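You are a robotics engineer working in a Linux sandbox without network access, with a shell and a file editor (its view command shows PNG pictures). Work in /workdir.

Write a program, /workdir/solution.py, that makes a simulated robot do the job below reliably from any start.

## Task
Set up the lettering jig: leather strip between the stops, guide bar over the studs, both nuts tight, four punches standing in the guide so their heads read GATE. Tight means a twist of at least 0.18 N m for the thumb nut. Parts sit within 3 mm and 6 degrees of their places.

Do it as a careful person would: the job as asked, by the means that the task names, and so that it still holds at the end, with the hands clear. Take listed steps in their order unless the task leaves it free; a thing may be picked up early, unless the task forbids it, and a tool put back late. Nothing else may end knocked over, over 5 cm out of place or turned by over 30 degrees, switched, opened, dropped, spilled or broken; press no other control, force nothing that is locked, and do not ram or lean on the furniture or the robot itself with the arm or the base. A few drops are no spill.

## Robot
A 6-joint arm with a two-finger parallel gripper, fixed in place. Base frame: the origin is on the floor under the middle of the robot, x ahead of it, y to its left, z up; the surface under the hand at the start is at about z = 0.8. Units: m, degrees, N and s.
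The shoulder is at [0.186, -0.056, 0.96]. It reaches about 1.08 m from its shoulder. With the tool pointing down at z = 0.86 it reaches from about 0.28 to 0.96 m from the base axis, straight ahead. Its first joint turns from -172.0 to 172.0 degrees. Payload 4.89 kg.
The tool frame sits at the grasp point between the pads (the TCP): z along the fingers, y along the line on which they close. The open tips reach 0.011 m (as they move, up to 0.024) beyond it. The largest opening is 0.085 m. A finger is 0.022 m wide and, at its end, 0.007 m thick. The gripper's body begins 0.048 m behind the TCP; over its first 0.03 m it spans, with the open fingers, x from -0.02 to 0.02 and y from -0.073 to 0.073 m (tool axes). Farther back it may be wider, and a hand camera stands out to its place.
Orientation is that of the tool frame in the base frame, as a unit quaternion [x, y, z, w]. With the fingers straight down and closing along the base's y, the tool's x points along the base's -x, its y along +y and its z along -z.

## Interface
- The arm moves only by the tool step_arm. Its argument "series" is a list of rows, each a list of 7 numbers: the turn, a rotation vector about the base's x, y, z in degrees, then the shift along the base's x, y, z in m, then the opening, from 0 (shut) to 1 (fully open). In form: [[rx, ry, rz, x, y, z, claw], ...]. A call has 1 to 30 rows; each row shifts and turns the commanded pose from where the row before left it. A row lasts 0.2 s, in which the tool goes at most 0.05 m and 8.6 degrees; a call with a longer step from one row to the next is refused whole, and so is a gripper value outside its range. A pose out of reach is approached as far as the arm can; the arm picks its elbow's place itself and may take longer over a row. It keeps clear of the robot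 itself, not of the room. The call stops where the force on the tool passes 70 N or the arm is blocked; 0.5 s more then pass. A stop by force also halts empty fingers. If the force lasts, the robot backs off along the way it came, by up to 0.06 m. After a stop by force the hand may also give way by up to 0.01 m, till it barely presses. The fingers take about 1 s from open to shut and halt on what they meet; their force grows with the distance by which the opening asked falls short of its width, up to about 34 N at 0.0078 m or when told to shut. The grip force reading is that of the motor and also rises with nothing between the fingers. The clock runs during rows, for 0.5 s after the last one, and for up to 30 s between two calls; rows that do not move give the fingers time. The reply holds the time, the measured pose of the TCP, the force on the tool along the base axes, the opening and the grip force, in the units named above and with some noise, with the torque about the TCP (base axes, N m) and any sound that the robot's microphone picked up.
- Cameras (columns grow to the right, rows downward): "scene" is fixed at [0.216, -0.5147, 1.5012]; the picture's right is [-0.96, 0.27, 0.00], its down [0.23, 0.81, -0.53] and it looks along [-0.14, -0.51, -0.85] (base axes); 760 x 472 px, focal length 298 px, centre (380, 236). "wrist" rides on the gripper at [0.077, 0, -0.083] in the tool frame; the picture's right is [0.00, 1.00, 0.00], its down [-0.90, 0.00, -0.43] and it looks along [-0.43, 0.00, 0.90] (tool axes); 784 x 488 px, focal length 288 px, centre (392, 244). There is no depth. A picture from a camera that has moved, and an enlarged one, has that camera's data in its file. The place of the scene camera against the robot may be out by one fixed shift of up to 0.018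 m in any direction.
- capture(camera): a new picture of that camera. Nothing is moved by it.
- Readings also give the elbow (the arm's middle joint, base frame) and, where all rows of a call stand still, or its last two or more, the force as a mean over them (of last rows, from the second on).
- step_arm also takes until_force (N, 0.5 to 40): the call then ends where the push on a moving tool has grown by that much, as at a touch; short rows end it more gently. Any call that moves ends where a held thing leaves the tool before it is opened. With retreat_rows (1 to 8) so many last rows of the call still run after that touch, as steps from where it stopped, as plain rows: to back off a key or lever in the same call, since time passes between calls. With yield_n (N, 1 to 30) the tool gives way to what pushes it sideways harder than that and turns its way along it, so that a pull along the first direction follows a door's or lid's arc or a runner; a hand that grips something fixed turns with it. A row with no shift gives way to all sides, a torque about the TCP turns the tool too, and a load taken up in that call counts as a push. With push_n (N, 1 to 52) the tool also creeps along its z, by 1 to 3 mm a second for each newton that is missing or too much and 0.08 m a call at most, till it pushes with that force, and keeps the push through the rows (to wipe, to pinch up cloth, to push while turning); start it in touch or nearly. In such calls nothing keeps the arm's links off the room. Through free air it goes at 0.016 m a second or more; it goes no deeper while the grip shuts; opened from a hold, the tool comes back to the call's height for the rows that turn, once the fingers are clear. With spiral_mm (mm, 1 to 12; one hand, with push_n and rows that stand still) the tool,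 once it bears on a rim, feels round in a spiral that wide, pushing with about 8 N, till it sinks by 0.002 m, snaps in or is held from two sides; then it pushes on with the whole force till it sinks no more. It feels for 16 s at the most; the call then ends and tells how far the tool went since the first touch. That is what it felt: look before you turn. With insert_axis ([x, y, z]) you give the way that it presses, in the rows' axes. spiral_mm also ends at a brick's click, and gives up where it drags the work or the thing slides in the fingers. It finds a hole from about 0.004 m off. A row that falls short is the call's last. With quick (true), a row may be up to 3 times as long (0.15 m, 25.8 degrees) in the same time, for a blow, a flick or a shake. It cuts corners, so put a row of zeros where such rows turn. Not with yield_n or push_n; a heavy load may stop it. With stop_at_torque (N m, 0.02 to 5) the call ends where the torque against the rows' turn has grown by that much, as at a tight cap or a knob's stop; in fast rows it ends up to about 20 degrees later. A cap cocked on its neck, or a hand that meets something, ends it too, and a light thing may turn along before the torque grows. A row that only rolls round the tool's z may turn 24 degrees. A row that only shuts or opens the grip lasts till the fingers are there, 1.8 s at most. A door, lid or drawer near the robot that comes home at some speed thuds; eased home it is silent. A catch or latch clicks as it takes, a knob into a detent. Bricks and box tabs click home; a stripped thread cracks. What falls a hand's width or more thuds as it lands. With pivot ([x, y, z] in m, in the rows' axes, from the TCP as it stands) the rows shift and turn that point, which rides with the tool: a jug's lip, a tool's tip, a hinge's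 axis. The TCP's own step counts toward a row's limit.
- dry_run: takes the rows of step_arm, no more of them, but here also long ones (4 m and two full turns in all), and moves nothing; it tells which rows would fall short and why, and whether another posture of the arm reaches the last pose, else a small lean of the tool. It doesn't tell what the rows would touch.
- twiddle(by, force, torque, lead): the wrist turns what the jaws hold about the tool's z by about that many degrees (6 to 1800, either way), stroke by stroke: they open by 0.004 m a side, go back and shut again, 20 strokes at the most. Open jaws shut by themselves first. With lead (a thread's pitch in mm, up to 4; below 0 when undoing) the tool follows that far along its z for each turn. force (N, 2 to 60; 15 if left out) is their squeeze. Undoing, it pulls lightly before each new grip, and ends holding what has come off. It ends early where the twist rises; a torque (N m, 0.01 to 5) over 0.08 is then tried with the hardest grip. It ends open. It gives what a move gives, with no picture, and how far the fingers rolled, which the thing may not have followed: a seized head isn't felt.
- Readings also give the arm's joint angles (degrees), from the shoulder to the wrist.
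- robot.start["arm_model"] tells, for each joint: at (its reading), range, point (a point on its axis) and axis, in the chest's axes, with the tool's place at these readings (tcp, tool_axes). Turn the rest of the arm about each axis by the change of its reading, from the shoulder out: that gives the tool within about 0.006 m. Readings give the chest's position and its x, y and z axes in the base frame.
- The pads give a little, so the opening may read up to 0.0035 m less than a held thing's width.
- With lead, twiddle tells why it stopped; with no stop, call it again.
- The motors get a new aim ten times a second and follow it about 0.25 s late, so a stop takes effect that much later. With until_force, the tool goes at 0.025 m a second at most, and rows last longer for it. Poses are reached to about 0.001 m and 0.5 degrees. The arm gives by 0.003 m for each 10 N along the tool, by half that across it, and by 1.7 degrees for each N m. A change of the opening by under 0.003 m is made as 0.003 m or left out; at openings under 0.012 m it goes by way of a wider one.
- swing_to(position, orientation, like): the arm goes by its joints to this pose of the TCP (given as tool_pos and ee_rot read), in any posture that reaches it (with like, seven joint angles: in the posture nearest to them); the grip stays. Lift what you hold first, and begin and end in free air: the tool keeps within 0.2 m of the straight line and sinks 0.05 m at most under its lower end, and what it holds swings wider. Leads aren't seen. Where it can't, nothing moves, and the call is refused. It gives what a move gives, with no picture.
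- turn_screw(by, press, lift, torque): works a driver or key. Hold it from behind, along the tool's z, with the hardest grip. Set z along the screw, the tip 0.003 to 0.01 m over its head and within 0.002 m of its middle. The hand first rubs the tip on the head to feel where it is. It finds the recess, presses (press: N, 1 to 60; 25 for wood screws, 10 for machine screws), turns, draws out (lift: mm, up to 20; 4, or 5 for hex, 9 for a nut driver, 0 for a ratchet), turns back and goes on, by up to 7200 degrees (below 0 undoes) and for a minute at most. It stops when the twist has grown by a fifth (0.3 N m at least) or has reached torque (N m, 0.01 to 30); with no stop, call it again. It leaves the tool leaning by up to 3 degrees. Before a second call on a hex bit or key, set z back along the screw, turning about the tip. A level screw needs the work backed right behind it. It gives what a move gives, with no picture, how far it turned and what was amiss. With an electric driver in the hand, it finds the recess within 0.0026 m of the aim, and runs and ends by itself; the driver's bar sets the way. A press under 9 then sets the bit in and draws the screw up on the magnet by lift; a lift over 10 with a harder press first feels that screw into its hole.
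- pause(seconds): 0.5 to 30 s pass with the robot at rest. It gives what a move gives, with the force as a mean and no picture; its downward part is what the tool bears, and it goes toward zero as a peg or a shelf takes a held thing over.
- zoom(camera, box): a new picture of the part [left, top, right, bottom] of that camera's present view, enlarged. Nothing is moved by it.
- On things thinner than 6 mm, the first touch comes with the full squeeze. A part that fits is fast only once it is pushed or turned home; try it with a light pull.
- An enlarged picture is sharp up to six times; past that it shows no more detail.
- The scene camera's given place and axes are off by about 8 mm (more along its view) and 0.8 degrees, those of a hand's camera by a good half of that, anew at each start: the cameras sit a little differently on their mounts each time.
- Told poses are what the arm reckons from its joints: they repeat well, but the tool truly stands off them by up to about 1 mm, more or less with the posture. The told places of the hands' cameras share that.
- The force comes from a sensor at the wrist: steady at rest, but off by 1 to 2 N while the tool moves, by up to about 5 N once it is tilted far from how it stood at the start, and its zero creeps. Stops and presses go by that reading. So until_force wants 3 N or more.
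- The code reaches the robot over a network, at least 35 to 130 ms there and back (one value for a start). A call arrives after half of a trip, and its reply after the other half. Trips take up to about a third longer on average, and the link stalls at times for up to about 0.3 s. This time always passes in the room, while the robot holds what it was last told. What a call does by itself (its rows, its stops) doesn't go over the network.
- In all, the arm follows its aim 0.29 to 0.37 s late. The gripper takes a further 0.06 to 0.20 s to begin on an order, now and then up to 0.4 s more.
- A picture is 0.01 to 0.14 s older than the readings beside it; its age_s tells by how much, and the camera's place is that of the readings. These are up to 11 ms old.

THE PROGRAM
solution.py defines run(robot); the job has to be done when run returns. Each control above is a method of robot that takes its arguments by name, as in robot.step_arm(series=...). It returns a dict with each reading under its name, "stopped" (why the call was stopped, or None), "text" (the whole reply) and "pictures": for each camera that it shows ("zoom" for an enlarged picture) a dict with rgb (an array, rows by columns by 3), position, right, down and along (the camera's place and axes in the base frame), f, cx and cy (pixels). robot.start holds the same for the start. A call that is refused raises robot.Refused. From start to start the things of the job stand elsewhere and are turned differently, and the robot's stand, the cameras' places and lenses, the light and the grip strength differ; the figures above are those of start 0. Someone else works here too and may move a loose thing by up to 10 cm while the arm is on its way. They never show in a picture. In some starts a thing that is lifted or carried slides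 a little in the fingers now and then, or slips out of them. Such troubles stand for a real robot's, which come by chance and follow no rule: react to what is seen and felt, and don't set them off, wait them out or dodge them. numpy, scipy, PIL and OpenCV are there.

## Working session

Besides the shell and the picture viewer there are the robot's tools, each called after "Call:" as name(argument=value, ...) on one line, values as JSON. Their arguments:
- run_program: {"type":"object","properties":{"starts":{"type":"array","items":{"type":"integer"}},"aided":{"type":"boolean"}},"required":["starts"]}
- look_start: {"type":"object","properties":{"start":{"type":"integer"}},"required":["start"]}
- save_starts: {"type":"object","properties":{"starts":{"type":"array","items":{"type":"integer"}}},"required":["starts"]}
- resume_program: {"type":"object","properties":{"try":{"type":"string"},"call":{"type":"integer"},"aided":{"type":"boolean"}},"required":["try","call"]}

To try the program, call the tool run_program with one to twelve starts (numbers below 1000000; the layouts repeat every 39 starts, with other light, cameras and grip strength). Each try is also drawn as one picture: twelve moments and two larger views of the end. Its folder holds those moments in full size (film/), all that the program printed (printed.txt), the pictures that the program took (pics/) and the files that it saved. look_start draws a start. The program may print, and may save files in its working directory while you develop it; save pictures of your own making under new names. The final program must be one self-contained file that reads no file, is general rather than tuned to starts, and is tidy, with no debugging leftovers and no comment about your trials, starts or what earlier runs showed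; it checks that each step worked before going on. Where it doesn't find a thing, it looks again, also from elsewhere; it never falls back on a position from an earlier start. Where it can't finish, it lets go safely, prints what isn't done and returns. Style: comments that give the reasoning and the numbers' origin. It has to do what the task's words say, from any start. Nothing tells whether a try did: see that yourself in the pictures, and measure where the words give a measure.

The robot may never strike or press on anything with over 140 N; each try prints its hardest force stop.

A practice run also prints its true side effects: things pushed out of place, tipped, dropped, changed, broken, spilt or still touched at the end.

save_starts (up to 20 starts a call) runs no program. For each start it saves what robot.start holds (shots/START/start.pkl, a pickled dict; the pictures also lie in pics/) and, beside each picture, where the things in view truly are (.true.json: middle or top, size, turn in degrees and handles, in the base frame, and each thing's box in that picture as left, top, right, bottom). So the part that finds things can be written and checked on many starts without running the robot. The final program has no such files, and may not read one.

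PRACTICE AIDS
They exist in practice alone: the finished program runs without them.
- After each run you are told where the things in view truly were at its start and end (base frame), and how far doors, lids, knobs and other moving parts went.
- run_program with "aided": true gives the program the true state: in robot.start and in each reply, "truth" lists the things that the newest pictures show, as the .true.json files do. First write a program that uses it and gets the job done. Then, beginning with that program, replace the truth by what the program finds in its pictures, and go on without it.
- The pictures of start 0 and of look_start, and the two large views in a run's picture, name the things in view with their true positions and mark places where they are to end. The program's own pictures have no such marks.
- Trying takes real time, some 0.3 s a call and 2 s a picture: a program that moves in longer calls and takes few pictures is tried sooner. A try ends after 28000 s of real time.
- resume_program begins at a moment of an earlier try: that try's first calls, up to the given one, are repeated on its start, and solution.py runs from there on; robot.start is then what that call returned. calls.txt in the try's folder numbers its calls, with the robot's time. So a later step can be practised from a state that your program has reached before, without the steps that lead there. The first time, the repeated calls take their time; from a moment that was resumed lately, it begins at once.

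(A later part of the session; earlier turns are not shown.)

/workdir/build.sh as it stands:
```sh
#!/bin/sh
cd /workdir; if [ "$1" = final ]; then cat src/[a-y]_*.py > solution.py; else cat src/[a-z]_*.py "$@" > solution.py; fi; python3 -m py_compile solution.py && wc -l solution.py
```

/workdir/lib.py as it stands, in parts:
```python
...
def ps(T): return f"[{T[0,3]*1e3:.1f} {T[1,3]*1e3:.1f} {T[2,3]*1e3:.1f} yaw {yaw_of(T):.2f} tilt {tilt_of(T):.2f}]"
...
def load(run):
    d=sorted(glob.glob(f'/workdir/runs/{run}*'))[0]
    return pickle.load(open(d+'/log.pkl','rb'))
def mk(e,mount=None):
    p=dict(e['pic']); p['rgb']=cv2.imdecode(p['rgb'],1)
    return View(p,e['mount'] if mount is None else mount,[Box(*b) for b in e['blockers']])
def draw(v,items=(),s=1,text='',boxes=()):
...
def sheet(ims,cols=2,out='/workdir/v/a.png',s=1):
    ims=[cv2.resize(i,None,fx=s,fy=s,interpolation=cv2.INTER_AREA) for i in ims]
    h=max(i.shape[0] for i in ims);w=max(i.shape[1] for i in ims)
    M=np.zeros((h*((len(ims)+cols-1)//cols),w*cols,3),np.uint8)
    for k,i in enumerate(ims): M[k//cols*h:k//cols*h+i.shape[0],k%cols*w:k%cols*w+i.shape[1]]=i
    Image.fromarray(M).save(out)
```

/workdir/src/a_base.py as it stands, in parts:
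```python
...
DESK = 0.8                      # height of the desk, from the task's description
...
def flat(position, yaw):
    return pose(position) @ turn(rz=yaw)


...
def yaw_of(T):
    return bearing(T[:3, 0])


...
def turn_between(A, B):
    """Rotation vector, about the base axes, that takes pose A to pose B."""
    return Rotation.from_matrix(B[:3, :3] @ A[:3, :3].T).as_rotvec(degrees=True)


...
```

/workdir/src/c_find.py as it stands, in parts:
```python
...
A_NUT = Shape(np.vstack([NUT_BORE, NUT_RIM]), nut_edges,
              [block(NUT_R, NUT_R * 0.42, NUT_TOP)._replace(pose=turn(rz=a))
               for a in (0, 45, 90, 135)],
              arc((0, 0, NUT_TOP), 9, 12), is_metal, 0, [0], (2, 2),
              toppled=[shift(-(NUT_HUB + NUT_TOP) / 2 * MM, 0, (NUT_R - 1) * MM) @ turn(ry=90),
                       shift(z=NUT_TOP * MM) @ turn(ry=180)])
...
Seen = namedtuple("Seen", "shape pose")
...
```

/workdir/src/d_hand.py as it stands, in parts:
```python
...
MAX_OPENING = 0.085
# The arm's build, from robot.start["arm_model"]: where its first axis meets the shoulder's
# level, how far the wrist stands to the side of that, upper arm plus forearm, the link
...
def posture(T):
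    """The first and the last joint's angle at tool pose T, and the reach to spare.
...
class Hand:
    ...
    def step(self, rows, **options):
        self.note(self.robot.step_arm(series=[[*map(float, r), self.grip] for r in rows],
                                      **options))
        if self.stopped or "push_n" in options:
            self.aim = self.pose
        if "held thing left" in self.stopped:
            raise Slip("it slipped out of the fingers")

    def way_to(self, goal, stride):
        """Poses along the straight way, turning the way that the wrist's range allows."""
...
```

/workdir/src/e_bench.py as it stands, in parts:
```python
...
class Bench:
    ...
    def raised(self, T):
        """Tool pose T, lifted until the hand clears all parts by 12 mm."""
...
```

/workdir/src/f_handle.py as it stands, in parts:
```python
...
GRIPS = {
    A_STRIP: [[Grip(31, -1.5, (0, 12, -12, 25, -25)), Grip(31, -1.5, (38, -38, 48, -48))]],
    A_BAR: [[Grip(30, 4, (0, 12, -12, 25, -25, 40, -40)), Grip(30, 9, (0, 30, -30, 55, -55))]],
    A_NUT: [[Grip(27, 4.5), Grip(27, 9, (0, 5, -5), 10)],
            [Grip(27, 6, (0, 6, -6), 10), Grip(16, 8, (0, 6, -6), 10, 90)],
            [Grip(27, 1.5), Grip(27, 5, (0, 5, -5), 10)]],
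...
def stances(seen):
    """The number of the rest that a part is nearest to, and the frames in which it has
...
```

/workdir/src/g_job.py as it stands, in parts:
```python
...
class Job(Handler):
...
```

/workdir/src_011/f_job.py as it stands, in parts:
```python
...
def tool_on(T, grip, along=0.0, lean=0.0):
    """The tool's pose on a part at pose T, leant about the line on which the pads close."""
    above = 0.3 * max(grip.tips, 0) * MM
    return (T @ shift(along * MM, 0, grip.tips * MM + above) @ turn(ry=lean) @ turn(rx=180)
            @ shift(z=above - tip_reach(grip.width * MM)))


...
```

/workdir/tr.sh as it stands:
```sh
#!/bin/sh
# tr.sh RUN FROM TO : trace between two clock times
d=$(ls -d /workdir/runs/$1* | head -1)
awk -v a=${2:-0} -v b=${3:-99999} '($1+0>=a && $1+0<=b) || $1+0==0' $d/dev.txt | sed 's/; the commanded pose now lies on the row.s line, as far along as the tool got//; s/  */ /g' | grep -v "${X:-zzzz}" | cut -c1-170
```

Call:
run_program(starts=[41,49,43,53])

```text
start 41: the program ran to its end; ended at 1059 s after 463 calls; force stops 0; side effects: none; picture: runs/019_start41/film.png
truly, at the start (base frame, m): lettering jig middle [0.652, -0.434, 0.826], turned -173.0 degrees; leather strip middle [0.461, -0.346, 0.812], turned -90.0 degrees; guide bar middle [0.623, -0.289, 0.809], turned 178.0 degrees; letter punch middle [0.809, -0.338, 0.835], turned -157.0 degrees; letter punch middle [0.791, -0.294, 0.835], turned -157.0 degrees; letter punch middle [0.854, -0.32, 0.835], turned -157.0 degrees; letter punch middle [0.835, -0.276, 0.835], turned -157.0 degrees; thumb nut middle [0.605, -0.548, 0.808], turned -76.0 degrees; thumb nut middle [0.493, -0.456, 0.808], turned -25.0 degrees; badge blank middle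 [0.29, -0.611, 0.803], turned -173.0 degrees; booklet middle [0.173, -0.645, 0.802], turned -173.0 degrees; badge blank middle [0.36, -0.603, 0.803], turned -173.0 degrees; booklet middle [0.049, -0.659, 0.802], turned -173.0 degrees; badge blank middle [0.429, -0.595, 0.803], turned -173.0 degrees; wooden rest middle [0.461, -0.346, 0.805], turned -90.0 degrees; leather key fob middle [0.52, -0.685, 0.802], turned -173.0 degrees
truly, at the end (base frame, m): lettering jig middle [0.652, -0.433, 0.826], turned -173.0 degrees; leather strip middle [0.652, -0.433, 0.817], turned 6.0 degrees; guide bar middle [0.652, -0.434, 0.828], turned -174.0 degrees; letter punch middle [0.691, -0.429, 0.849], turned -173.0 degrees; letter punch middle [0.665, -0.432, 0.849], turned -174.0 degrees; letter punch middle [0.64, -0.435, 0.849], turned -173.0 degrees; letter punch middle [0.614, -0.438, 0.849], turned -174.0 degrees; thumb nut middle [0.726, -0.425, 0.845], turned -119.0 degrees; thumb nut middle [0.579, -0.441, 0.845], turned -56.0 degrees; pencil middle [0.734, -0.661, 0.895], turned 7.0 degrees; wooden rest middle [0.461, -0.346, 0.805], turned -90.0 degrees; pencil middle [0.778, -0.656, 0.895], turned 7.0 degrees; punch rack middle [0.822, -0.307, 0.81], turned -157.0 degrees; leather key fob middle [0.639, -0.672, 0.802], turned -173.0 degrees; pencil middle [0.823, -0.651, 0.895], turned 7.0 degrees; pencil stand middle [0.778, -0.656, 0.825], turned -173.0 degrees
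trying again: it slipped out of the fingers

start 49: the program ran to its end; ended at 1254 s after 671 calls; force stops 0; side effects: fob nut0 on the floor; picture: runs/019_start49/film.png
truly, at the start (base frame, m): lettering jig middle [0.485, 0.488, 0.826], turned -96.0 degrees; leather strip middle [0.367, 0.358, 0.81], turned 170.0 degrees; guide bar middle [0.385, 0.527, 0.809], turned -98.0 degrees; letter punch middle [0.501, 0.643, 0.835], turned -104.0 degrees; letter punch middle [0.455, 0.654, 0.835], turned -104.0 degrees; letter punch middle [0.513, 0.689, 0.835], turned -104.0 degrees; letter punch middle [0.466, 0.701, 0.835], turned -104.0 degrees; thumb nut middle [0.503, 0.342, 0.808], turned 77.0 degrees; thumb nut middle [0.578, 0.397, 0.808], turned 7.0 degrees; punch rack middle [0.484, 0.672, 0.81], turned -104.0 degrees
truly, at the end (base frame, m): 
trying again: it slipped out of the fingers
trying again: the first nut is nowhere to be seen
trying again: the first nut is nowhere to be seen
trying again: the first nut is nowhere to be seen
trying again: the first nut is nowhere to be seen
trying again: the first nut is nowhere to be seen
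trying again: the first nut is nowhere to be seen
trying again: the first nut is nowhere to be seen
trying again: the first nut is nowhere to be seen
not done: the first nut is nowhere to be seen

start 43: the program ran to its end; ended at 1132 s after 539 calls; force stops 0; side effects: none; picture: runs/019_start43/film.png
truly, at the start (base frame, m): lettering jig middle [0.369, -0.552, 0.826], turned -8.0 degrees; leather strip middle [0.185, -0.463, 0.802], turned 106.0 degrees; guide bar middle [0.395, -0.46, 0.809], turned 160.0 degrees; letter punch middle [0.546, -0.48, 0.835], turned 156.0 degrees; letter punch middle [0.565, -0.436, 0.835], turned 156.0 degrees; letter punch middle [0.59, -0.5, 0.835], turned 156.0 degrees; letter punch middle [0.609, -0.456, 0.835], turned 156.0 degrees; thumb nut middle [0.227, -0.597, 0.808], turned 23.0 degrees; thumb nut middle [0.147, -0.543, 0.808], turned 69.0 degrees; badge blank middle [-0.015, -0.628, 0.803], turned 170.0 degrees; badge blank middle [0.054, -0.639, 0.803], turned 170.0 degrees; booklet middle [-0.137, -0.628, 0.802], turned 170.0 degrees; badge blank middle [0.123, -0.651, 0.803], turned 170.0 degrees; booklet middle [-0.26, -0.607, 0.802], turned 170.0 degrees; leather key fob middle [0.185, -0.763, 0.802], turned 170.0 degrees; wooden rest middle [0.237, -0.427, 0.805], turned -100.0 degrees
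truly, at the end (base frame, m): lettering jig middle [0.403, -0.54, 0.826], turned -15.0 degrees; leather strip middle [0.402, -0.541, 0.817], turned 166.0 degrees; guide bar middle [0.402, -0.54, 0.828], turned 165.0 degrees; letter punch middle [0.546, -0.48, 0.835], turned 156.0 degrees; letter punch middle [0.565, -0.436, 0.835], turned 156.0 degrees; letter punch middle [0.59, -0.5, 0.835], turned 156.0 degrees; letter punch middle [0.609, -0.456, 0.835], turned 156.0 degrees; thumb nut middle [0.028, -0.479, 0.813], turned 96.0 degrees; thumb nut middle [0.331, -0.521, 0.846], turned -137.0 degrees; pencil middle [0.442, -0.806, 0.895], turned -10.0 degrees; pencil middle [0.486, -0.813, 0.895], turned -10.0 degrees; punch rack middle [0.577, -0.468, 0.81], turned 156.0 degrees; pencil stand middle [0.442, -0.806, 0.825], turned 170.0 degrees; laminating pouch middle [0.702, -0.586, 0.8], turned 170.0 degrees; wooden rest middle [0.237, -0.427, 0.805], turned -100.0 degrees; leather key fob middle [0.185, -0.763, 0.802], turned 170.0 degrees
trying again: it slipped out of the fingers
trying again: the fingers met something on the way down
trying again: it slipped out of the fingers
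trying again: it slipped out of the fingers
trying again: the fingers closed to 19 mm
trying again: the jig is nowhere to be seen
trying again: the jig is nowhere to be seen
trying again: the jig is nowhere to be seen
trying again: the jig is nowhere to be seen
not done: the jig is nowhere to be seen

start 53: the program ran to its end; ended at 1052 s after 482 calls; force stops 0; side effects: none; picture: runs/019_start53/film.png
truly, at the start (base frame, m): lettering jig middle [0.654, -0.52, 0.826], turned -170.0 degrees; leather strip middle [0.44, -0.542, 0.812], turned -70.0 degrees; guide bar middle [0.622, -0.39, 0.809], turned -154.0 degrees; letter punch middle [0.812, -0.463, 0.835], turned -137.0 degrees; letter punch middle [0.779, -0.427, 0.835], turned -137.0 degrees; letter punch middle [0.847, -0.43, 0.835], turned -137.0 degrees; letter punch middle [0.814, -0.395, 0.835], turned -137.0 degrees; thumb nut middle [0.663, -0.633, 0.808], turned 43.0 degrees; thumb nut middle [0.495, -0.626, 0.808], turned 42.0 degrees; wooden rest middle [0.44, -0.542, 0.805], turned -70.0 degrees; badge blank middle [0.304, -0.721, 0.803], turned -170.0 degrees; booklet middle [0.189, -0.762, 0.802], turned -170.0 degrees; badge blank middle [0.373, -0.708, 0.803], turned -170.0 degrees
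truly, at the end (base frame, m): lettering jig middle [0.654, -0.519, 0.826], turned -170.0 degrees; leather strip middle [0.653, -0.52, 0.817], turned 10.0 degrees; guide bar middle [0.653, -0.52, 0.828], turned -170.0 degrees; letter punch middle [0.691, -0.514, 0.849], turned -170.0 degrees; letter punch middle [0.666, -0.517, 0.849], turned -170.0 degrees; letter punch middle [0.64, -0.522, 0.849], turned -170.0 degrees; letter punch middle [0.615, -0.527, 0.849], turned -170.0 degrees; thumb nut middle [0.726, -0.506, 0.845], turned 4.0 degrees; thumb nut middle [0.581, -0.533, 0.845], turned 20.0 degrees; punch rack middle [0.813, -0.429, 0.81], turned -137.0 degrees; pencil middle [0.75, -0.742, 0.895], turned 10.0 degrees; wooden rest middle [0.44, -0.542, 0.805], turned -70.0 degrees; pencil middle [0.794, -0.734, 0.895], turned 10.0 degrees; leather key fob middle [0.656, -0.759, 0.802], turned -170.0 degrees; pencil middle [0.838, -0.726, 0.895], turned 10.0 degrees; pencil stand middle [0.794, -0.734, 0.825], turned -170.0 degrees
trying again: it slipped out of the fingers
```

```bash
cd /workdir && grep -h "LOOSEN" runs/019_*/dev.txt | cut -c1-150; grep -n "!!" runs/019_start41/dev.txt runs/019_start53/dev.txt | cut -c1-100; echo; X='meas.*NO' ./tr.sh 019_start49 0 420
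```

```text
 796.2   LOOSEN first nut -0.34 0.10/16 -0.00/12 -0.06/4 0.12/0 0.24/0 0.29/0
 831.1   LOOSEN second nut 0.24 0.28/16
 784.8   LOOSEN first nut 0.25 0.24/1 0.21/1 0.24/1 0.19/1 0.07/1 0.15/1 0.16/1 0.16/1 0.10/1 0.09/1 0.09/1 0.12/1
 829.0   LOOSEN second nut -0.06 0.24/21 0.16/21 0.17/17 0.04/17 -0.02/11 -0.09/4 0.21/1 0.28/1
runs/019_start41/dev.txt:24:  61.5 !! recover <run_path>.Slip: it slipped out of the fingers
runs/019_start53/dev.txt:47: 125.8 !! recover <run_path>.Slip: it slipped out of the fingers

 2.4 meas [1] A_BAR OK [391.8 530.5 789.1 y82.6 t0.5] s0.98 380 d4.9
 5.2 meas [2] A_BAR OK [392.5 530.6 789.0 y82.8 t0.1] s0.99 364 d0.8
 9.4 meas [3] A_BAR OK [385.6 519.5 790.1 y82.7 t4.0] s0.94 380 d12.6
 14.6 meas [4] A_BAR OK [388.0 534.2 789.6 y82.6 t0.5] s0.97 380 d5.3
 17.8 meas [5] A_BAR OK [378.3 532.0 789.5 y82.6 t1.3] s0.97 364 d13.5
 17.8 mount [ -0.2 0. 0.2 2.5 -3.1 -12.3] 0.188
 22.2 meas [7] A_JIG OK [485.4 488.1 799.4 y84.4 t0.0] s0.94 316 d1.1
 22.2 meas [8] A_STRIP OK [368.2 356.7 800.7 y170.1 t6.4] s0.90 150 d1.5
 22.2 meas [9] A_NUT OK [502.4 342.6 800.0 y-0.0 t0.0] s0.95 106 d0.7
 22.2 meas [10] A_NUT OK [577.5 397.7 800.0 y-0.0 t0.0] s0.95 106 d0.6
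 22.2 meas [11] A_PUNCH OK [501.7 643.1 805.0 y75.8 t0.0] s0.99 48 d0.3
 22.2 letter G -104
 22.2 meas [12] A_PUNCH OK [513.4 689.8 805.0 y76.3 t0.0] s0.99 48 d0.6
 22.2 letter T -104
 22.2 meas [13] A_PUNCH OK [455.1 654.6 805.0 y76.0 t0.0] s0.99 48 d0.4
 22.2 letter A -104
 22.2 meas [14] A_PUNCH OK [466.7 701.4 805.0 y76.0 t0.0] s0.99 48 d1.1
 22.2 letter E -104
 39.7 meas [17, 18] A_JIG OK [485.1 488.0 799.9 y84.5 t0.0] s0.92 632 d0.2
 39.7 == lay_strip strip
 46.2 search strip
 46.2 rummage strip [0.37 0.36 0.8 ]
 55.4 fallen [21, 22, 23] A_STRIP OK [367.0 357.0 808.7 y169.6 t26.8] s0.90 450
 55.4 fallen [21, 22, 23] A_STRIP OK [367.2 358.2 810.4 y169.8 t17.4] s0.84 450
 55.4 fallen [21, 22, 23] A_STRIP OK [367.3 356.3 805.5 y169.6 t12.0] s0.76 450
 55.4 fallen [21, 22, 23] A_STRIP OK [367.2 357.8 808.7 y-10.1 t5.8] s0.78 450
 67.8 fallen [24, 25, 26] A_STRIP OK [366.8 356.9 808.6 y169.7 t26.5] s0.90 450
 79.2 stop: r4: touch [392.1 362.6 831.6 y169.6 t153.9] [-0.3, -0.9, 0.8] w38.4
 81.2 took strip [ -0. -0. 0. 24.7 0. -24.4] w31.4 [ 40.53 54.57 329.51] o38 
 88.1 held 27 [ -0.1 -0.6 -0.1 25.6 -0.2 -24.1] [0.98] 0.98
 88.1 refit [27] jig_edges [ 0. 0. -0. -0. -0.1 0. ] s0.93 204
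 92.7 hover [-0.1 0.1 0.1 -0.4 0.3 -6.5]
 94.5 stop: r5: touch [487.8 513.2 840.0 y-95.5 t179.7] [0.1, -0.4, 1.5] w30.7
 94.5 lowered True gap 0.9 [-0.1 0.3 0.1 -0. -0.1 -0.8]
 94.5 > let_go [485.2 487.9 815.8 y-95.6 t0.3]
 103.4 meas [28, 29] A_JIG OK [485.3 487.9 800.0 y84.5 t0.0] s0.91 632 d0.1
 107.7 meas [30, 31] A_STRIP OK [485.6 488.3 815.2 y-95.8 t0.6] s0.97 298 d0.6
 107.7 offset [0.55 0.2 0.27 0.64]
 107.7 == lay_bar bar
 112.4 meas [32, 33] A_BAR OK [385.2 527.3 800.0 y82.5 t0.5] s0.98 728 d0.1
 122.0 took bar [ -0. -0. -180. -0.9 -0. -27.9] w30.1 [ 45.85 -36.64 300.27] o42 
 126.2 held 34 [ -0.3 0.2 179.9 -0.3 0.4 -27.5] [0.94] 0.94
 126.2 refit [34] jig_edges [ 0. 0. -0. 0. -0.1 0. ] s0.94 99
 127.3 hover [ -0.3 -0.2 -0.3 -0.1 0.3 -36.6]
 132.4 stop: r21: touch [485.0 487.8 846.8 y-95.2 t179.6] [0.5, 0.0, -1.4] w30.1
 132.4 lowered True gap 0.4 [-0.3 -0.1 -0.3 -0.2 -0.1 -0.4]
 132.4 > let_go [485.3 488.2 819.3 y84.7 t0.4]
 141.2 meas [35, 36] A_JIG OK [485.0 487.9 799.6 y84.4 t0.0] s0.91 421 d0.3
 145.4 meas [37, 38] A_BAR OK [485.3 488.6 818.8 y84.7 t0.1] s0.96 656 d0.4
 145.4 offset [0.73 0.15 0.27 0.11]
 145.4 == start_nut first nut
 151.1 meas [39, 40] A_NUT OK [502.2 342.1 800.7 y-0.0 t0.8] s0.93 212 d0.6
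 162.4 took first nut [ -0. -0. -180. -0.3 0. -28. ] w28.2 [ 23.86 -6.14 360.4 ] o39 
 164.7 stop: r9: the held thing left the tool [484.6 392.1 888.5 y-148.9 t179.6] [0.1, -0.1, 0.6] w18.2
 164.7 !! recover <run_path>.Slip: it slipped out of the fingers
 167.2 search first nut
 167.2 rummage first nut [0.48 0.39 0.87]
 179.3 fallen [41, 42, 43] A_NUT OK [478.2 376.3 821.6 y-142.0 t136.8] s0.73 384
 191.5 fallen [44, 45, 46] A_NUT OK [478.1 376.1 820.9 y-139.5 t136.6] s0.79 387
 196.0 meas [47, 48] A_JIG OK [485.2 488.0 799.5 y84.5 t0.0] s0.90 406 d0.2
 200.2 meas [49, 50] A_BAR OK [485.3 488.5 819.2 y84.7 t0.5] s0.97 678 d0.1
 200.2 offset [0.44 0.69 0.22 0.52]
 200.2 offset [ 38.25 -15.62 0. 136.65]
 200.2 == start_nut first nut
 213.2 took first nut [ -0. 180. -0. 0.6 0. -10.7] w27.5 [ 9.49 -65.26 479.98] o39 AUX
 213.2 > park [478.0 376.1 820.9 y77.4 t136.9]
 213.2 > set_down [100.0 536.0 816.0 y101.3 t180.0] [478.0 376.1 820.9 y77.4 t136.9]
 222.0 held 51 [ 0. -174.8 0. 1.2 0.3 -11.8] [0.71] 0.75
 227.2 > let_go [100.3 536.4 813.4 y101.2 t179.7]
 241.3 fallen [52, 53, 54] A_NUT NO [99.9 536.2 814.4 y101.2 t174.6] s0.16 414
 241.3 search first nut
 241.3 rummage first nut [0.1 0.54 0.81]
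 268.1 rummage first nut [0.1 0.54 0.81]
 278.5 rummage first nut [0.26 0.54 0.81]
 291.0 rummage first nut [0.18 0.67 0.81]
 305.2 rummage first nut [0.02 0.67 0.81]
 317.6 rummage first nut [-0.06 0.54 0.81]
 330.1 rummage first nut [0.02 0.4 0.81]
 340.9 rummage first nut [0.18 0.4 0.81]
 353.3 !! recover <run_path>.Trouble: the first nut is nowhere to be seen
 353.3 search first nut
 353.3 rummage first nut [0.1 0.54 0.81]
 383.5 rummage first nut [0.1 0.54 0.81]
 393.9 rummage first nut [0.26 0.54 0.81]
 406.6 rummage first nut [0.18 0.67 0.81]
 419.1 rummage first nut [0.02 0.67 0.81]
```

```bash
cd /workdir && X='meas\|letter\|offset\|hover\|refit' ./tr.sh 019_start43 0 560 | head -90; grep -h twiddle runs/019_start53/dev.txt | cut -c1-110
```

```text
 19.4 mount [-0.9 -0. 0.1 -1.7 -1. 6. ] 0.129
 45.6 == set_aside bar
 56.6 took bar [ 0. -0. -180. -0.6 -0. -27.8] w30.0 [-67.53 -47.79 351.29] o42 
 56.6 > park [395.1 -458.7 800.3 y-19.7 t0.2]
 56.6 > set_down [32.0 -480.0 800.0 y-79.5 t0.0] [395.1 -458.7 800.3 y-19.7 t0.2]
 58.5 stop: r6: the held thing left the tool [354.2 -461.3 850.2 y153.7 t179.8] [0.1, -0.1, 0.0] w20.7
 58.5 !! recover <run_path>.Slip: it slipped out of the fingers
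 61.3 search bar
 61.3 rummage bar [ 0.35 -0.46 0.83]
 72.7 fallen [21, 22, 23] A_BAR OK [394.5 -459.3 800.4 y-16.3 t0.6] s0.96 1124
 72.7 fallen [21, 22, 23] A_BAR OK [394.5 -459.3 800.4 y163.7 t0.6] s0.96 1124
 72.7 fallen [21, 22, 23] A_BAR OK [394.5 -459.3 800.4 y-16.3 t0.6] s0.96 1124
 72.7 fallen [21, 22, 23] A_BAR OK [394.5 -459.3 800.4 y-16.3 t0.6] s0.96 1124
 72.7 fallen [21, 22, 23] A_BAR OK [394.5 -459.4 800.4 y163.7 t0.6] s0.96 1124
 72.7 fallen [21, 22, 23] A_BAR OK [393.2 -459.9 797.7 y-17.2 t2.9] s0.82 1124
 88.2 == lay_strip strip
 100.9 stop: r13: touch [184.6 -462.3 832.0 y106.1 t179.9] [-0.3, 0.0, 1.4] w42.9
 102.0 stop: r1: touch [184.6 -462.3 832.0 y106.3 t180.0] [0.0, 0.1, 1.1] w42.9
 102.0 !! recover <run_path>.Trouble: the fingers met something on the way down
 109.9 == lay_strip strip
 127.7 took strip [ 0. -0. -0. 25.2 0. -23.6] w31.2 [-90.24 -16.58 417.18] o43 
 135.2 stop: r8: the held thing left the tool [394.0 -555.6 846.9 y172.5 t179.8] [0.0, 0.0, 0.4] w22.2
 135.2 !! recover <run_path>.Slip: it slipped out of the fingers
 137.8 search strip
 137.8 rummage strip [ 0.37 -0.55 0.83]
 148.4 fallen [34, 35, 36] A_STRIP OK [369.1 -551.6 815.1 y-7.2 t0.8] s0.95 450
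 148.4 fallen [34, 35, 36] A_STRIP OK [369.2 -551.4 815.1 y-7.1 t3.0] s0.95 342
 148.4 fallen [34, 35, 36] A_STRIP OK [369.0 -551.3 816.4 y173.1 t2.1] s0.92 420
 148.4 fallen [34, 35, 36] A_STRIP OK [368.2 -551.2 815.9 y173.2 t1.5] s0.94 450
 163.7 == lay_bar bar
 179.8 took bar [ 0. -0. -180. -0.3 -0. -27.6] w30.0 [-67.61 -51.26 351.29] o42 
 183.7 held 43 [ 0.5 0.1 -179.9 -0.6 -0.1 -28.2] [0.94] 0.94
 190.0 stop: r21: touch [368.2 -551.6 847.3 y172.3 t179.7] [0.2, 0.5, -0.9] w30.0
 190.0 lowered True gap 0.4 [ 0.1 -0. -0. 0.2 0.1 -0.4]
 190.0 > let_go [369.0 -551.6 819.1 y-7.6 t0.1]
 203.7 == start_nut first nut
 221.4 took first nut [ 0. -0. 0. -0.7 -0. -28.8] w26.1 [-94.91 -4.96 369.65] o39 
 226.2 held 50 [ 0. -0.7 0. -0.7 0.2 -28.5] [0.93] 0.93
 229.7 stop: r8: touch [295.1 -540.9 871.6 y100.4 t179.2] [0.1, 0.4, 0.0] w26.1
 229.7 lowered True gap -0.3 [-0.4 -0. 0. 0.3 -0.7 0.3]
 229.7 > let_go [295.3 -541.9 843.1 y100.4 t0.4]
 244.6 == run_down first nut
 308.5 twiddle [900. 0.3 1.1] (0.0, 900.0) 6 [295.8 -542.1 870.7 y-4.5 t179.2] 105.2
 370.5 twiddle [794.82 0.3 1.1 ] (0.0, 795.0) 6 [295.8 -541.6 866.9 y100.5 t179.3] 0.2
 384.5 == start_nut second nut
 400.8 took second nut [ 0. -0. 0. 0.1 -0. -28.1] w26.1 [-86.79 3.17 299.97] o39 
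 403.2 stop: r9: the held thing left the tool [306.2 -583.3 890.0 y98.6 t179.8] [-0.5, 0.3, 0.3] w18.3
 403.2 !! recover <run_path>.Slip: it slipped out of the fingers
 405.8 search second nut
 405.8 rummage second nut [ 0.31 -0.58 0.87]
 418.1 fallen [61, 62, 63] A_NUT OK [293.0 -614.0 813.4 y119.6 t89.5] s0.75 350
 418.1 fallen [61, 62, 63] A_NUT OK [293.2 -614.0 814.0 y-56.9 t89.7] s0.76 350
 430.5 fallen [64, 65, 66] A_NUT OK [292.7 -614.4 813.3 y-56.2 t89.4] s0.77 350
 444.1 == start_nut second nut
 456.0 took second nut [ -0. 90. 0. -4.3 -0. -17.3] w26.1 [-80.6 67.8 262.53] o39 AUX
 456.0 > park [293.1 -614.8 813.4 y-29.2 t89.8]
 456.0 > set_down [21.9 -476.4 813.0 y-19.5 t90.0] [293.1 -614.8 813.4 y-29.2 t89.8]
 462.0 held 71 [ 0. 90.1 -0. -4.6 0. -17.4] [0.97] 0.97
 466.6 stop: r4: touch [26.6 -477.7 830.5 y-19.3 t179.8] [-0.4, 0.2, 1.0] w26.1
 466.6 > let_go [22.3 -476.2 813.1 y-94.4 t90.0]
 479.6 fallen [72, 73, 74] A_NUT OK [22.3 -476.1 813.5 y-116.1 t90.4] s0.85 382
 479.6 > tumble second nut 
 495.9 !! recover <run_path>.Trouble: the fingers closed to 19 mm
 508.4 search jig
 508.4 rummage jig [ 0.37 -0.55 0.81]
 542.6 rummage jig [ 0.37 -0.55 0.81]
 554.1 rummage jig [ 0.53 -0.55 0.81]
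 293.7   twiddle [900.    0.3   1.1] (0.0, 900.0) 6 [580.5 -533.9 869.3 y18.6 t179.1] 105.6
 343.4   twiddle [764.24   0.3    1.1 ] (0.0, 764.0) 5 [580.3 -533.5 867.3 y-25.7 t179.7] 149.6
 417.6   twiddle [305.05   0.3    1.1 ] (0.0, 305.0) 3 [580.3 -533.5 866.6 y74.6 t179.5] 49.4
 498.5   twiddle [900.    0.3   1.1] (0.0, 900.0) 6 [726.2 -507.5 869.9 y28.4 t179.0] 105.1
 559.6   twiddle [832.72   0.3    1.1 ] (0.0, 833.0) 6 [725.7 -507.5 867.7 y95.7 t179.1] 37.6
 619.6   twiddle [720.     0.08   1.1 ] (0.08, 412.0) 5 [726.0 -506.9 866.7 y127.0 t179.5] 6.5
 636.9   twiddle [-150.     0.3   -1.1] (0.0, 150.0) 2 [725.7 -506.9 866.2 y-151.5 t179.8] -75.1
 663.0   twiddle [720.     0.08   1.1 ] (0.08, 179.0) 3 [580.4 -533.0 865.4 y59.3 t179.8] 64.5
 693.1   twiddle [720.    0.3   1.1] (0.3, 169.0) 3 [726.0 -506.4 866.8 y79.3 t179.9] 54.2
 716.5   twiddle [720.    0.3   1.1] (0.3, 9.0) 2 [578.8 -533.2 865.4 y177.0 t179.7] -53.2
 737.4   twiddle [720.    0.3   1.1] (0.3, 0.0) 2 [725.6 -506.8 867.2 y-152.7 t179.8] -73.8
 759.2   twiddle [720.    0.3   1.1] (0.3, 21.0) 2 [579.7 -533.2 866.1 y172.7 t179.9] -48.8
 804.5   twiddle [720.    0.3   1.1] (0.3, 26.0) 2 [580.2 -533.0 865.8 y-137.2 t179.7] -98.9
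 845.4   twiddle [720.    0.3   1.1] (0.3, 1.0) 2 [725.8 -506.3 866.1 y-152.5 t179.9] -74.1
```

```bash
cd /workdir && head -3 runs/019_start43/calls.txt; awk '$0 ~ /(47[0-9]|48[0-9]|49[0-9]|50[0-3])\.[0-9]+ ?s/' runs/019_start43/calls.txt | cut -c1-200 | head -30; ls runs/019_start43 runs/019_start43/film; ./tr.sh 019_start43 425 510 | grep meas; cat > sh.py <<'EOF'
from lib import *
import sys
L,_=load(sys.argv[1]); ims=[]
for i in map(int,sys.argv[2:]):
    e=L[i]; v=mk(e); f=max(e['fits'],key=lambda f:f[3],default=None)
    ims.append(draw(v,[(globals()[f[0]],f[2])] if f and f[0] in globals() else [],1,str(i)+(' %.2f'%f[3] if f else '')))
sheet(ims,3 if len(ims)>4 else 2,s=0.6 if len(ims)>2 else 0.8)
EOF
python3 sh.py 019_start43 67 72 73 75
```

```text
1 3.6 s step_arm
2 3.7 s capture
3 4.5 s zoom
220 471.2 s step_arm
221 472.6 s step_arm
222 472.7 s zoom
223 476.1 s step_arm
224 476.2 s zoom
225 479.6 s step_arm
226 479.8 s zoom
227 482.4 s step_arm
228 484.0 s step_arm
229 487.4 s step_arm
230 488.6 s step_arm
231 489.6 s step_arm
232 490.5 s step_arm
233 491.6 s step_arm
234 493.1 s step_arm
235 494.5 s step_arm
236 495.9 s step_arm
237 496.9 s step_arm
238 498.5 s step_arm
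runs/019_start43:
calls.txt
dev.txt
film
film.png
log.pkl
pics
printed.txt
solution.py

runs/019_start43/film:
00_0s.png
01_41s.png
02_66s.png
03_107s.png
04_157s.png
05_196s.png
06_371s.png
07_462s.png
08_640s.png
09_881s.png
10_980s.png
11_1132s.png
 437.8 meas [67, 68] A_JIG OK [369.0 -551.3 800.0 y-7.6 t0.0] s0.91 394 d0.2
 444.1 meas [69, 70] A_NUT OK [295.4 -540.9 838.2 y101.5 t1.6] s0.95 212 d0.4
 508.4 meas [75, 76] A_JIG NO [367.8 -547.5 793.8 y-7.0 t0.0] s0.08 156 d4.0
```

View /workdir/v/a.png

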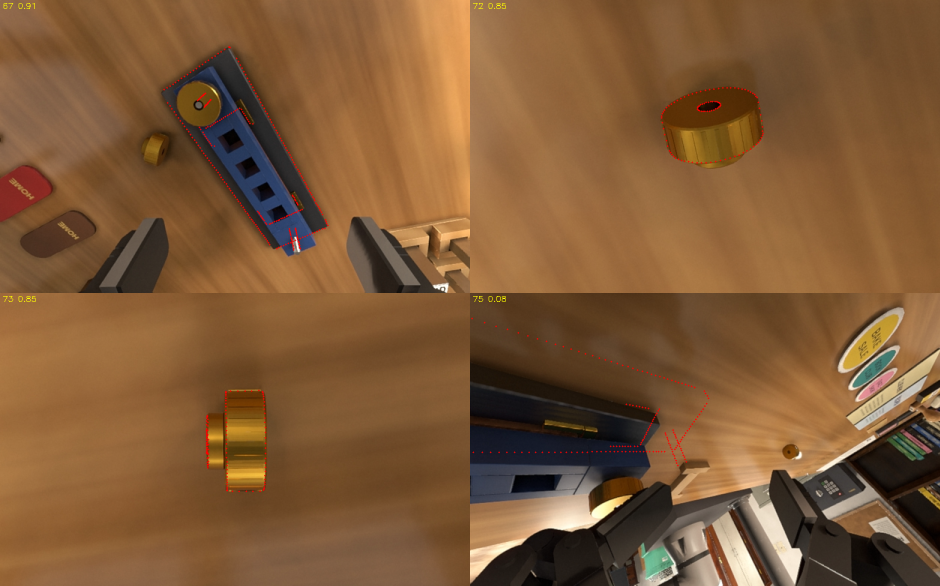

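```bash
cd /workdir && cat > t38.py <<'EOF'
from lib import *
L,_=load('019_start43')
for i in (71,72,73,74,75,76): print(ps(L[i]['pose']),np.array(posture(L[i]['pose'])))
T=L[74]['fits'][-1][2]; print(ps(T)); r,f=stances(Seen(A_NUT,T)); print(r,ps(f[0][0]),f[0][1])
fr=flat([*f[0][0][:2,3],DESK],yaw_of(f[0][0])); tool=tool_on(fr,GRIPS[A_NUT][1][0]._replace(tips=1),4.5,35); print(ps(tool),posture(tool)); print(repr(tool.round(5).tolist()))
import pickle; s=pickle.load(open('shots/4/start.pkl','rb')); print([(j['range']) for j in s['arm_model']['joints']] if 'joints' in s['arm_model'] else s['arm_model'])
EOF
python3 t38.py
```

```text
[26.5 -478.4 851.6 yaw -19.34 tilt 179.84] [-110.3    89.04    0.43]
[37.5 -483.3 910.4 yaw -29.91 tilt 179.84] [-108.81  101.1     0.41]
[32.0 -471.3 910.0 yaw 70.30 tilt 179.74] [-109.91   -0.21    0.41]
[21.5 -479.4 910.0 yaw 170.02 tilt 179.74] [-110.64 -100.65    0.41]
[288.0 -544.5 869.9 yaw -74.48 tilt 141.93] [ -70.2  -175.79    0.19]
[293.8 -525.5 869.7 yaw -134.38 tilt 141.86] [ -80.91 -134.53    0.17]
[22.3 -476.1 813.5 yaw -116.13 tilt 90.41]
1 [32.3 -479.7 800.4 yaw -19.22 tilt 0.00] 3
[44.8 -484.1 827.3 yaw -19.22 tilt 145.00] Posture(first=np.float64(-91.9718310414915), last=np.float64(110.75610427830655), spare=np.float64(0.38092411339463517))
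[[0.7735, -0.32918, -0.54161, 0.04477], [-0.26964, -0.94427, 0.18881, -0.48407], [-0.57358, 0.0, -0.81915, 0.82725], [0.0, 0.0, 0.0, 1.0]]
{'at': [-96.66, -4.4, 0.0, 93.92, 89.54, 90.04, -96.63], 'range': [[-170.0, 170.0], [-95.0, 112.0], [0.0, 0.0], [2.0, 164.0], [-66.0, 273.0], [-170.0, 170.0], [-175.0, 175.0]], 'point': [[0.06, 0.0, 0.0], [0.1971, -0.016, 0.0], [0.1971, -0.016, 0.0], [0.0707, 0.0316, 0.4237], [0.0253, -0.3577, 0.427], [0.1514, -0.3725, 0.427], [0.1397, -0.4718, 0.3271]], 'axis': [[0.0, 0.0, 1.0], [0.9932, -0.116, 0.0], [0.0, 0.0, 0.0], [0.9932, -0.116, 0.0], [-0.9932, 0.116, 0.0], [0.116, 0.9932, -0.0003], [-0.0008, -0.0002, -1.0]], 'slides': [False, False, False, False, False, False, False], 'tcp': [0.1396, -0.4719, 0.185], 'tool_axes': [[-1.0, 0.0006, 0.0008], [0.0006, 1.0, -0.0002], [-0.0008, -0.0002, -1.0]]}
```

```bash
cd /workdir && cat > x_r.py <<'EOF'

def _run(robot):
    job=Job(robot); h=job.hand
    tool=np.array([[0.7735, -0.32918, -0.54161, 0.04477], [-0.26964, -0.94427, 0.18881, -0.48407], [-0.57358, 0.0, -0.81915, 0.82725], [0.0, 0.0, 0.0, 1.0]])
    way=h.way_to(job.raised(tool),0.035); rows=[[*map(float,[*turn_between(a, b), *(b - a)[:3, 3]]),1.0] for a, b in zip([h.aim] + way, way)]
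    print(len(rows)); r=robot.dry_run(series=rows[:30]); print({k:v for k,v in r.items() if k!='pictures'})
    h.step([r[:6] for r in rows[:30]]); print(h.reply['text'],h.reply.keys(),h.reply['stopped'],ps(h.pose))
EOF
./build.sh x_r.py
```

```text
1974 solution.py
```

Call:
resume_program(try="019_start43", call=226)

```text
start 43: the program ran to its end; ended at 480 s after 0 calls; force stops 0; side effects: none; picture: runs/020_start43/film.png
truly, at the start (base frame, m): lettering jig middle [0.369, -0.552, 0.826], turned -8.0 degrees; leather strip middle [0.185, -0.463, 0.802], turned 106.0 degrees; guide bar middle [0.395, -0.46, 0.809], turned 160.0 degrees; letter punch middle [0.546, -0.48, 0.835], turned 156.0 degrees; letter punch middle [0.565, -0.436, 0.835], turned 156.0 degrees; letter punch middle [0.59, -0.5, 0.835], turned 156.0 degrees; letter punch middle [0.609, -0.456, 0.835], turned 156.0 degrees; thumb nut middle [0.227, -0.597, 0.808], turned 23.0 degrees; thumb nut middle [0.147, -0.543, 0.808], turned 69.0 degrees; badge blank middle [-0.015, -0.628, 0.803], turned 170.0 degrees; badge blank middle [0.054, -0.639, 0.803], turned 170.0 degrees; booklet middle [-0.137, -0.628, 0.802], turned 170.0 degrees; badge blank middle [0.123, -0.651, 0.803], turned 170.0 degrees; booklet middle [-0.26, -0.607, 0.802], turned 170.0 degrees; leather key fob middle [0.185, -0.763, 0.802], turned 170.0 degrees; wooden rest middle [0.237, -0.427, 0.805], turned -100.0 degrees
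truly, at the end (base frame, m): lettering jig middle [0.369, -0.552, 0.826], turned -8.0 degrees; leather strip middle [0.369, -0.552, 0.817], turned 173.0 degrees; guide bar middle [0.369, -0.552, 0.828], turned 172.0 degrees; letter punch middle [0.546, -0.48, 0.835], turned 156.0 degrees; letter punch middle [0.565, -0.436, 0.835], turned 156.0 degrees; letter punch middle [0.59, -0.5, 0.835], turned 156.0 degrees; letter punch middle [0.609, -0.456, 0.835], turned 156.0 degrees; thumb nut middle [0.03, -0.479, 0.813], turned 71.0 degrees; thumb nut middle [0.295, -0.542, 0.846], turned -178.0 degrees; badge blank middle [-0.015, -0.628, 0.803], turned 170.0 degrees; badge blank middle [0.054, -0.639, 0.803], turned 170.0 degrees; badge blank middle [0.123, -0.651, 0.803], turned 170.0 degrees; booklet middle [-0.137, -0.628, 0.802], turned 170.0 degrees; wooden rest middle [0.237, -0.427, 0.805], turned -100.0 degrees; booklet middle [-0.26, -0.607, 0.802], turned 170.0 degrees; leather key fob middle [0.185, -0.763, 0.802], turned 170.0 degrees
Traceback (most recent call last):
  File "solution.py", line 1965, in run
    try: _run(robot)
         ~~~~^^^^^^^
  File "solution.py", line 1970, in _run
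    job=Job(robot); h=job.hand
  File "solution.py", line 1693, in __init__
    super().__init__(robot)
    ~~~~~~~~~~~~~~~~^^^^^^^
  File "solution.py", line 1451, in __init__
    super().__init__(robot)
    ~~~~~~~~~~~~~~~~^^^^^^^
  File "solution.py", line 1131, in __init__
    self.hand = Hand(robot)
                ~~~~^^^^^^^
  File "solution.py", line 1012, in __init__
    self.wide = View(robot.start["pictures"]["wrist"])
                     ~~~~~~~~~~~~~~~~~~~~~~~^^^^^^^^^
KeyError: 'wrist'
```

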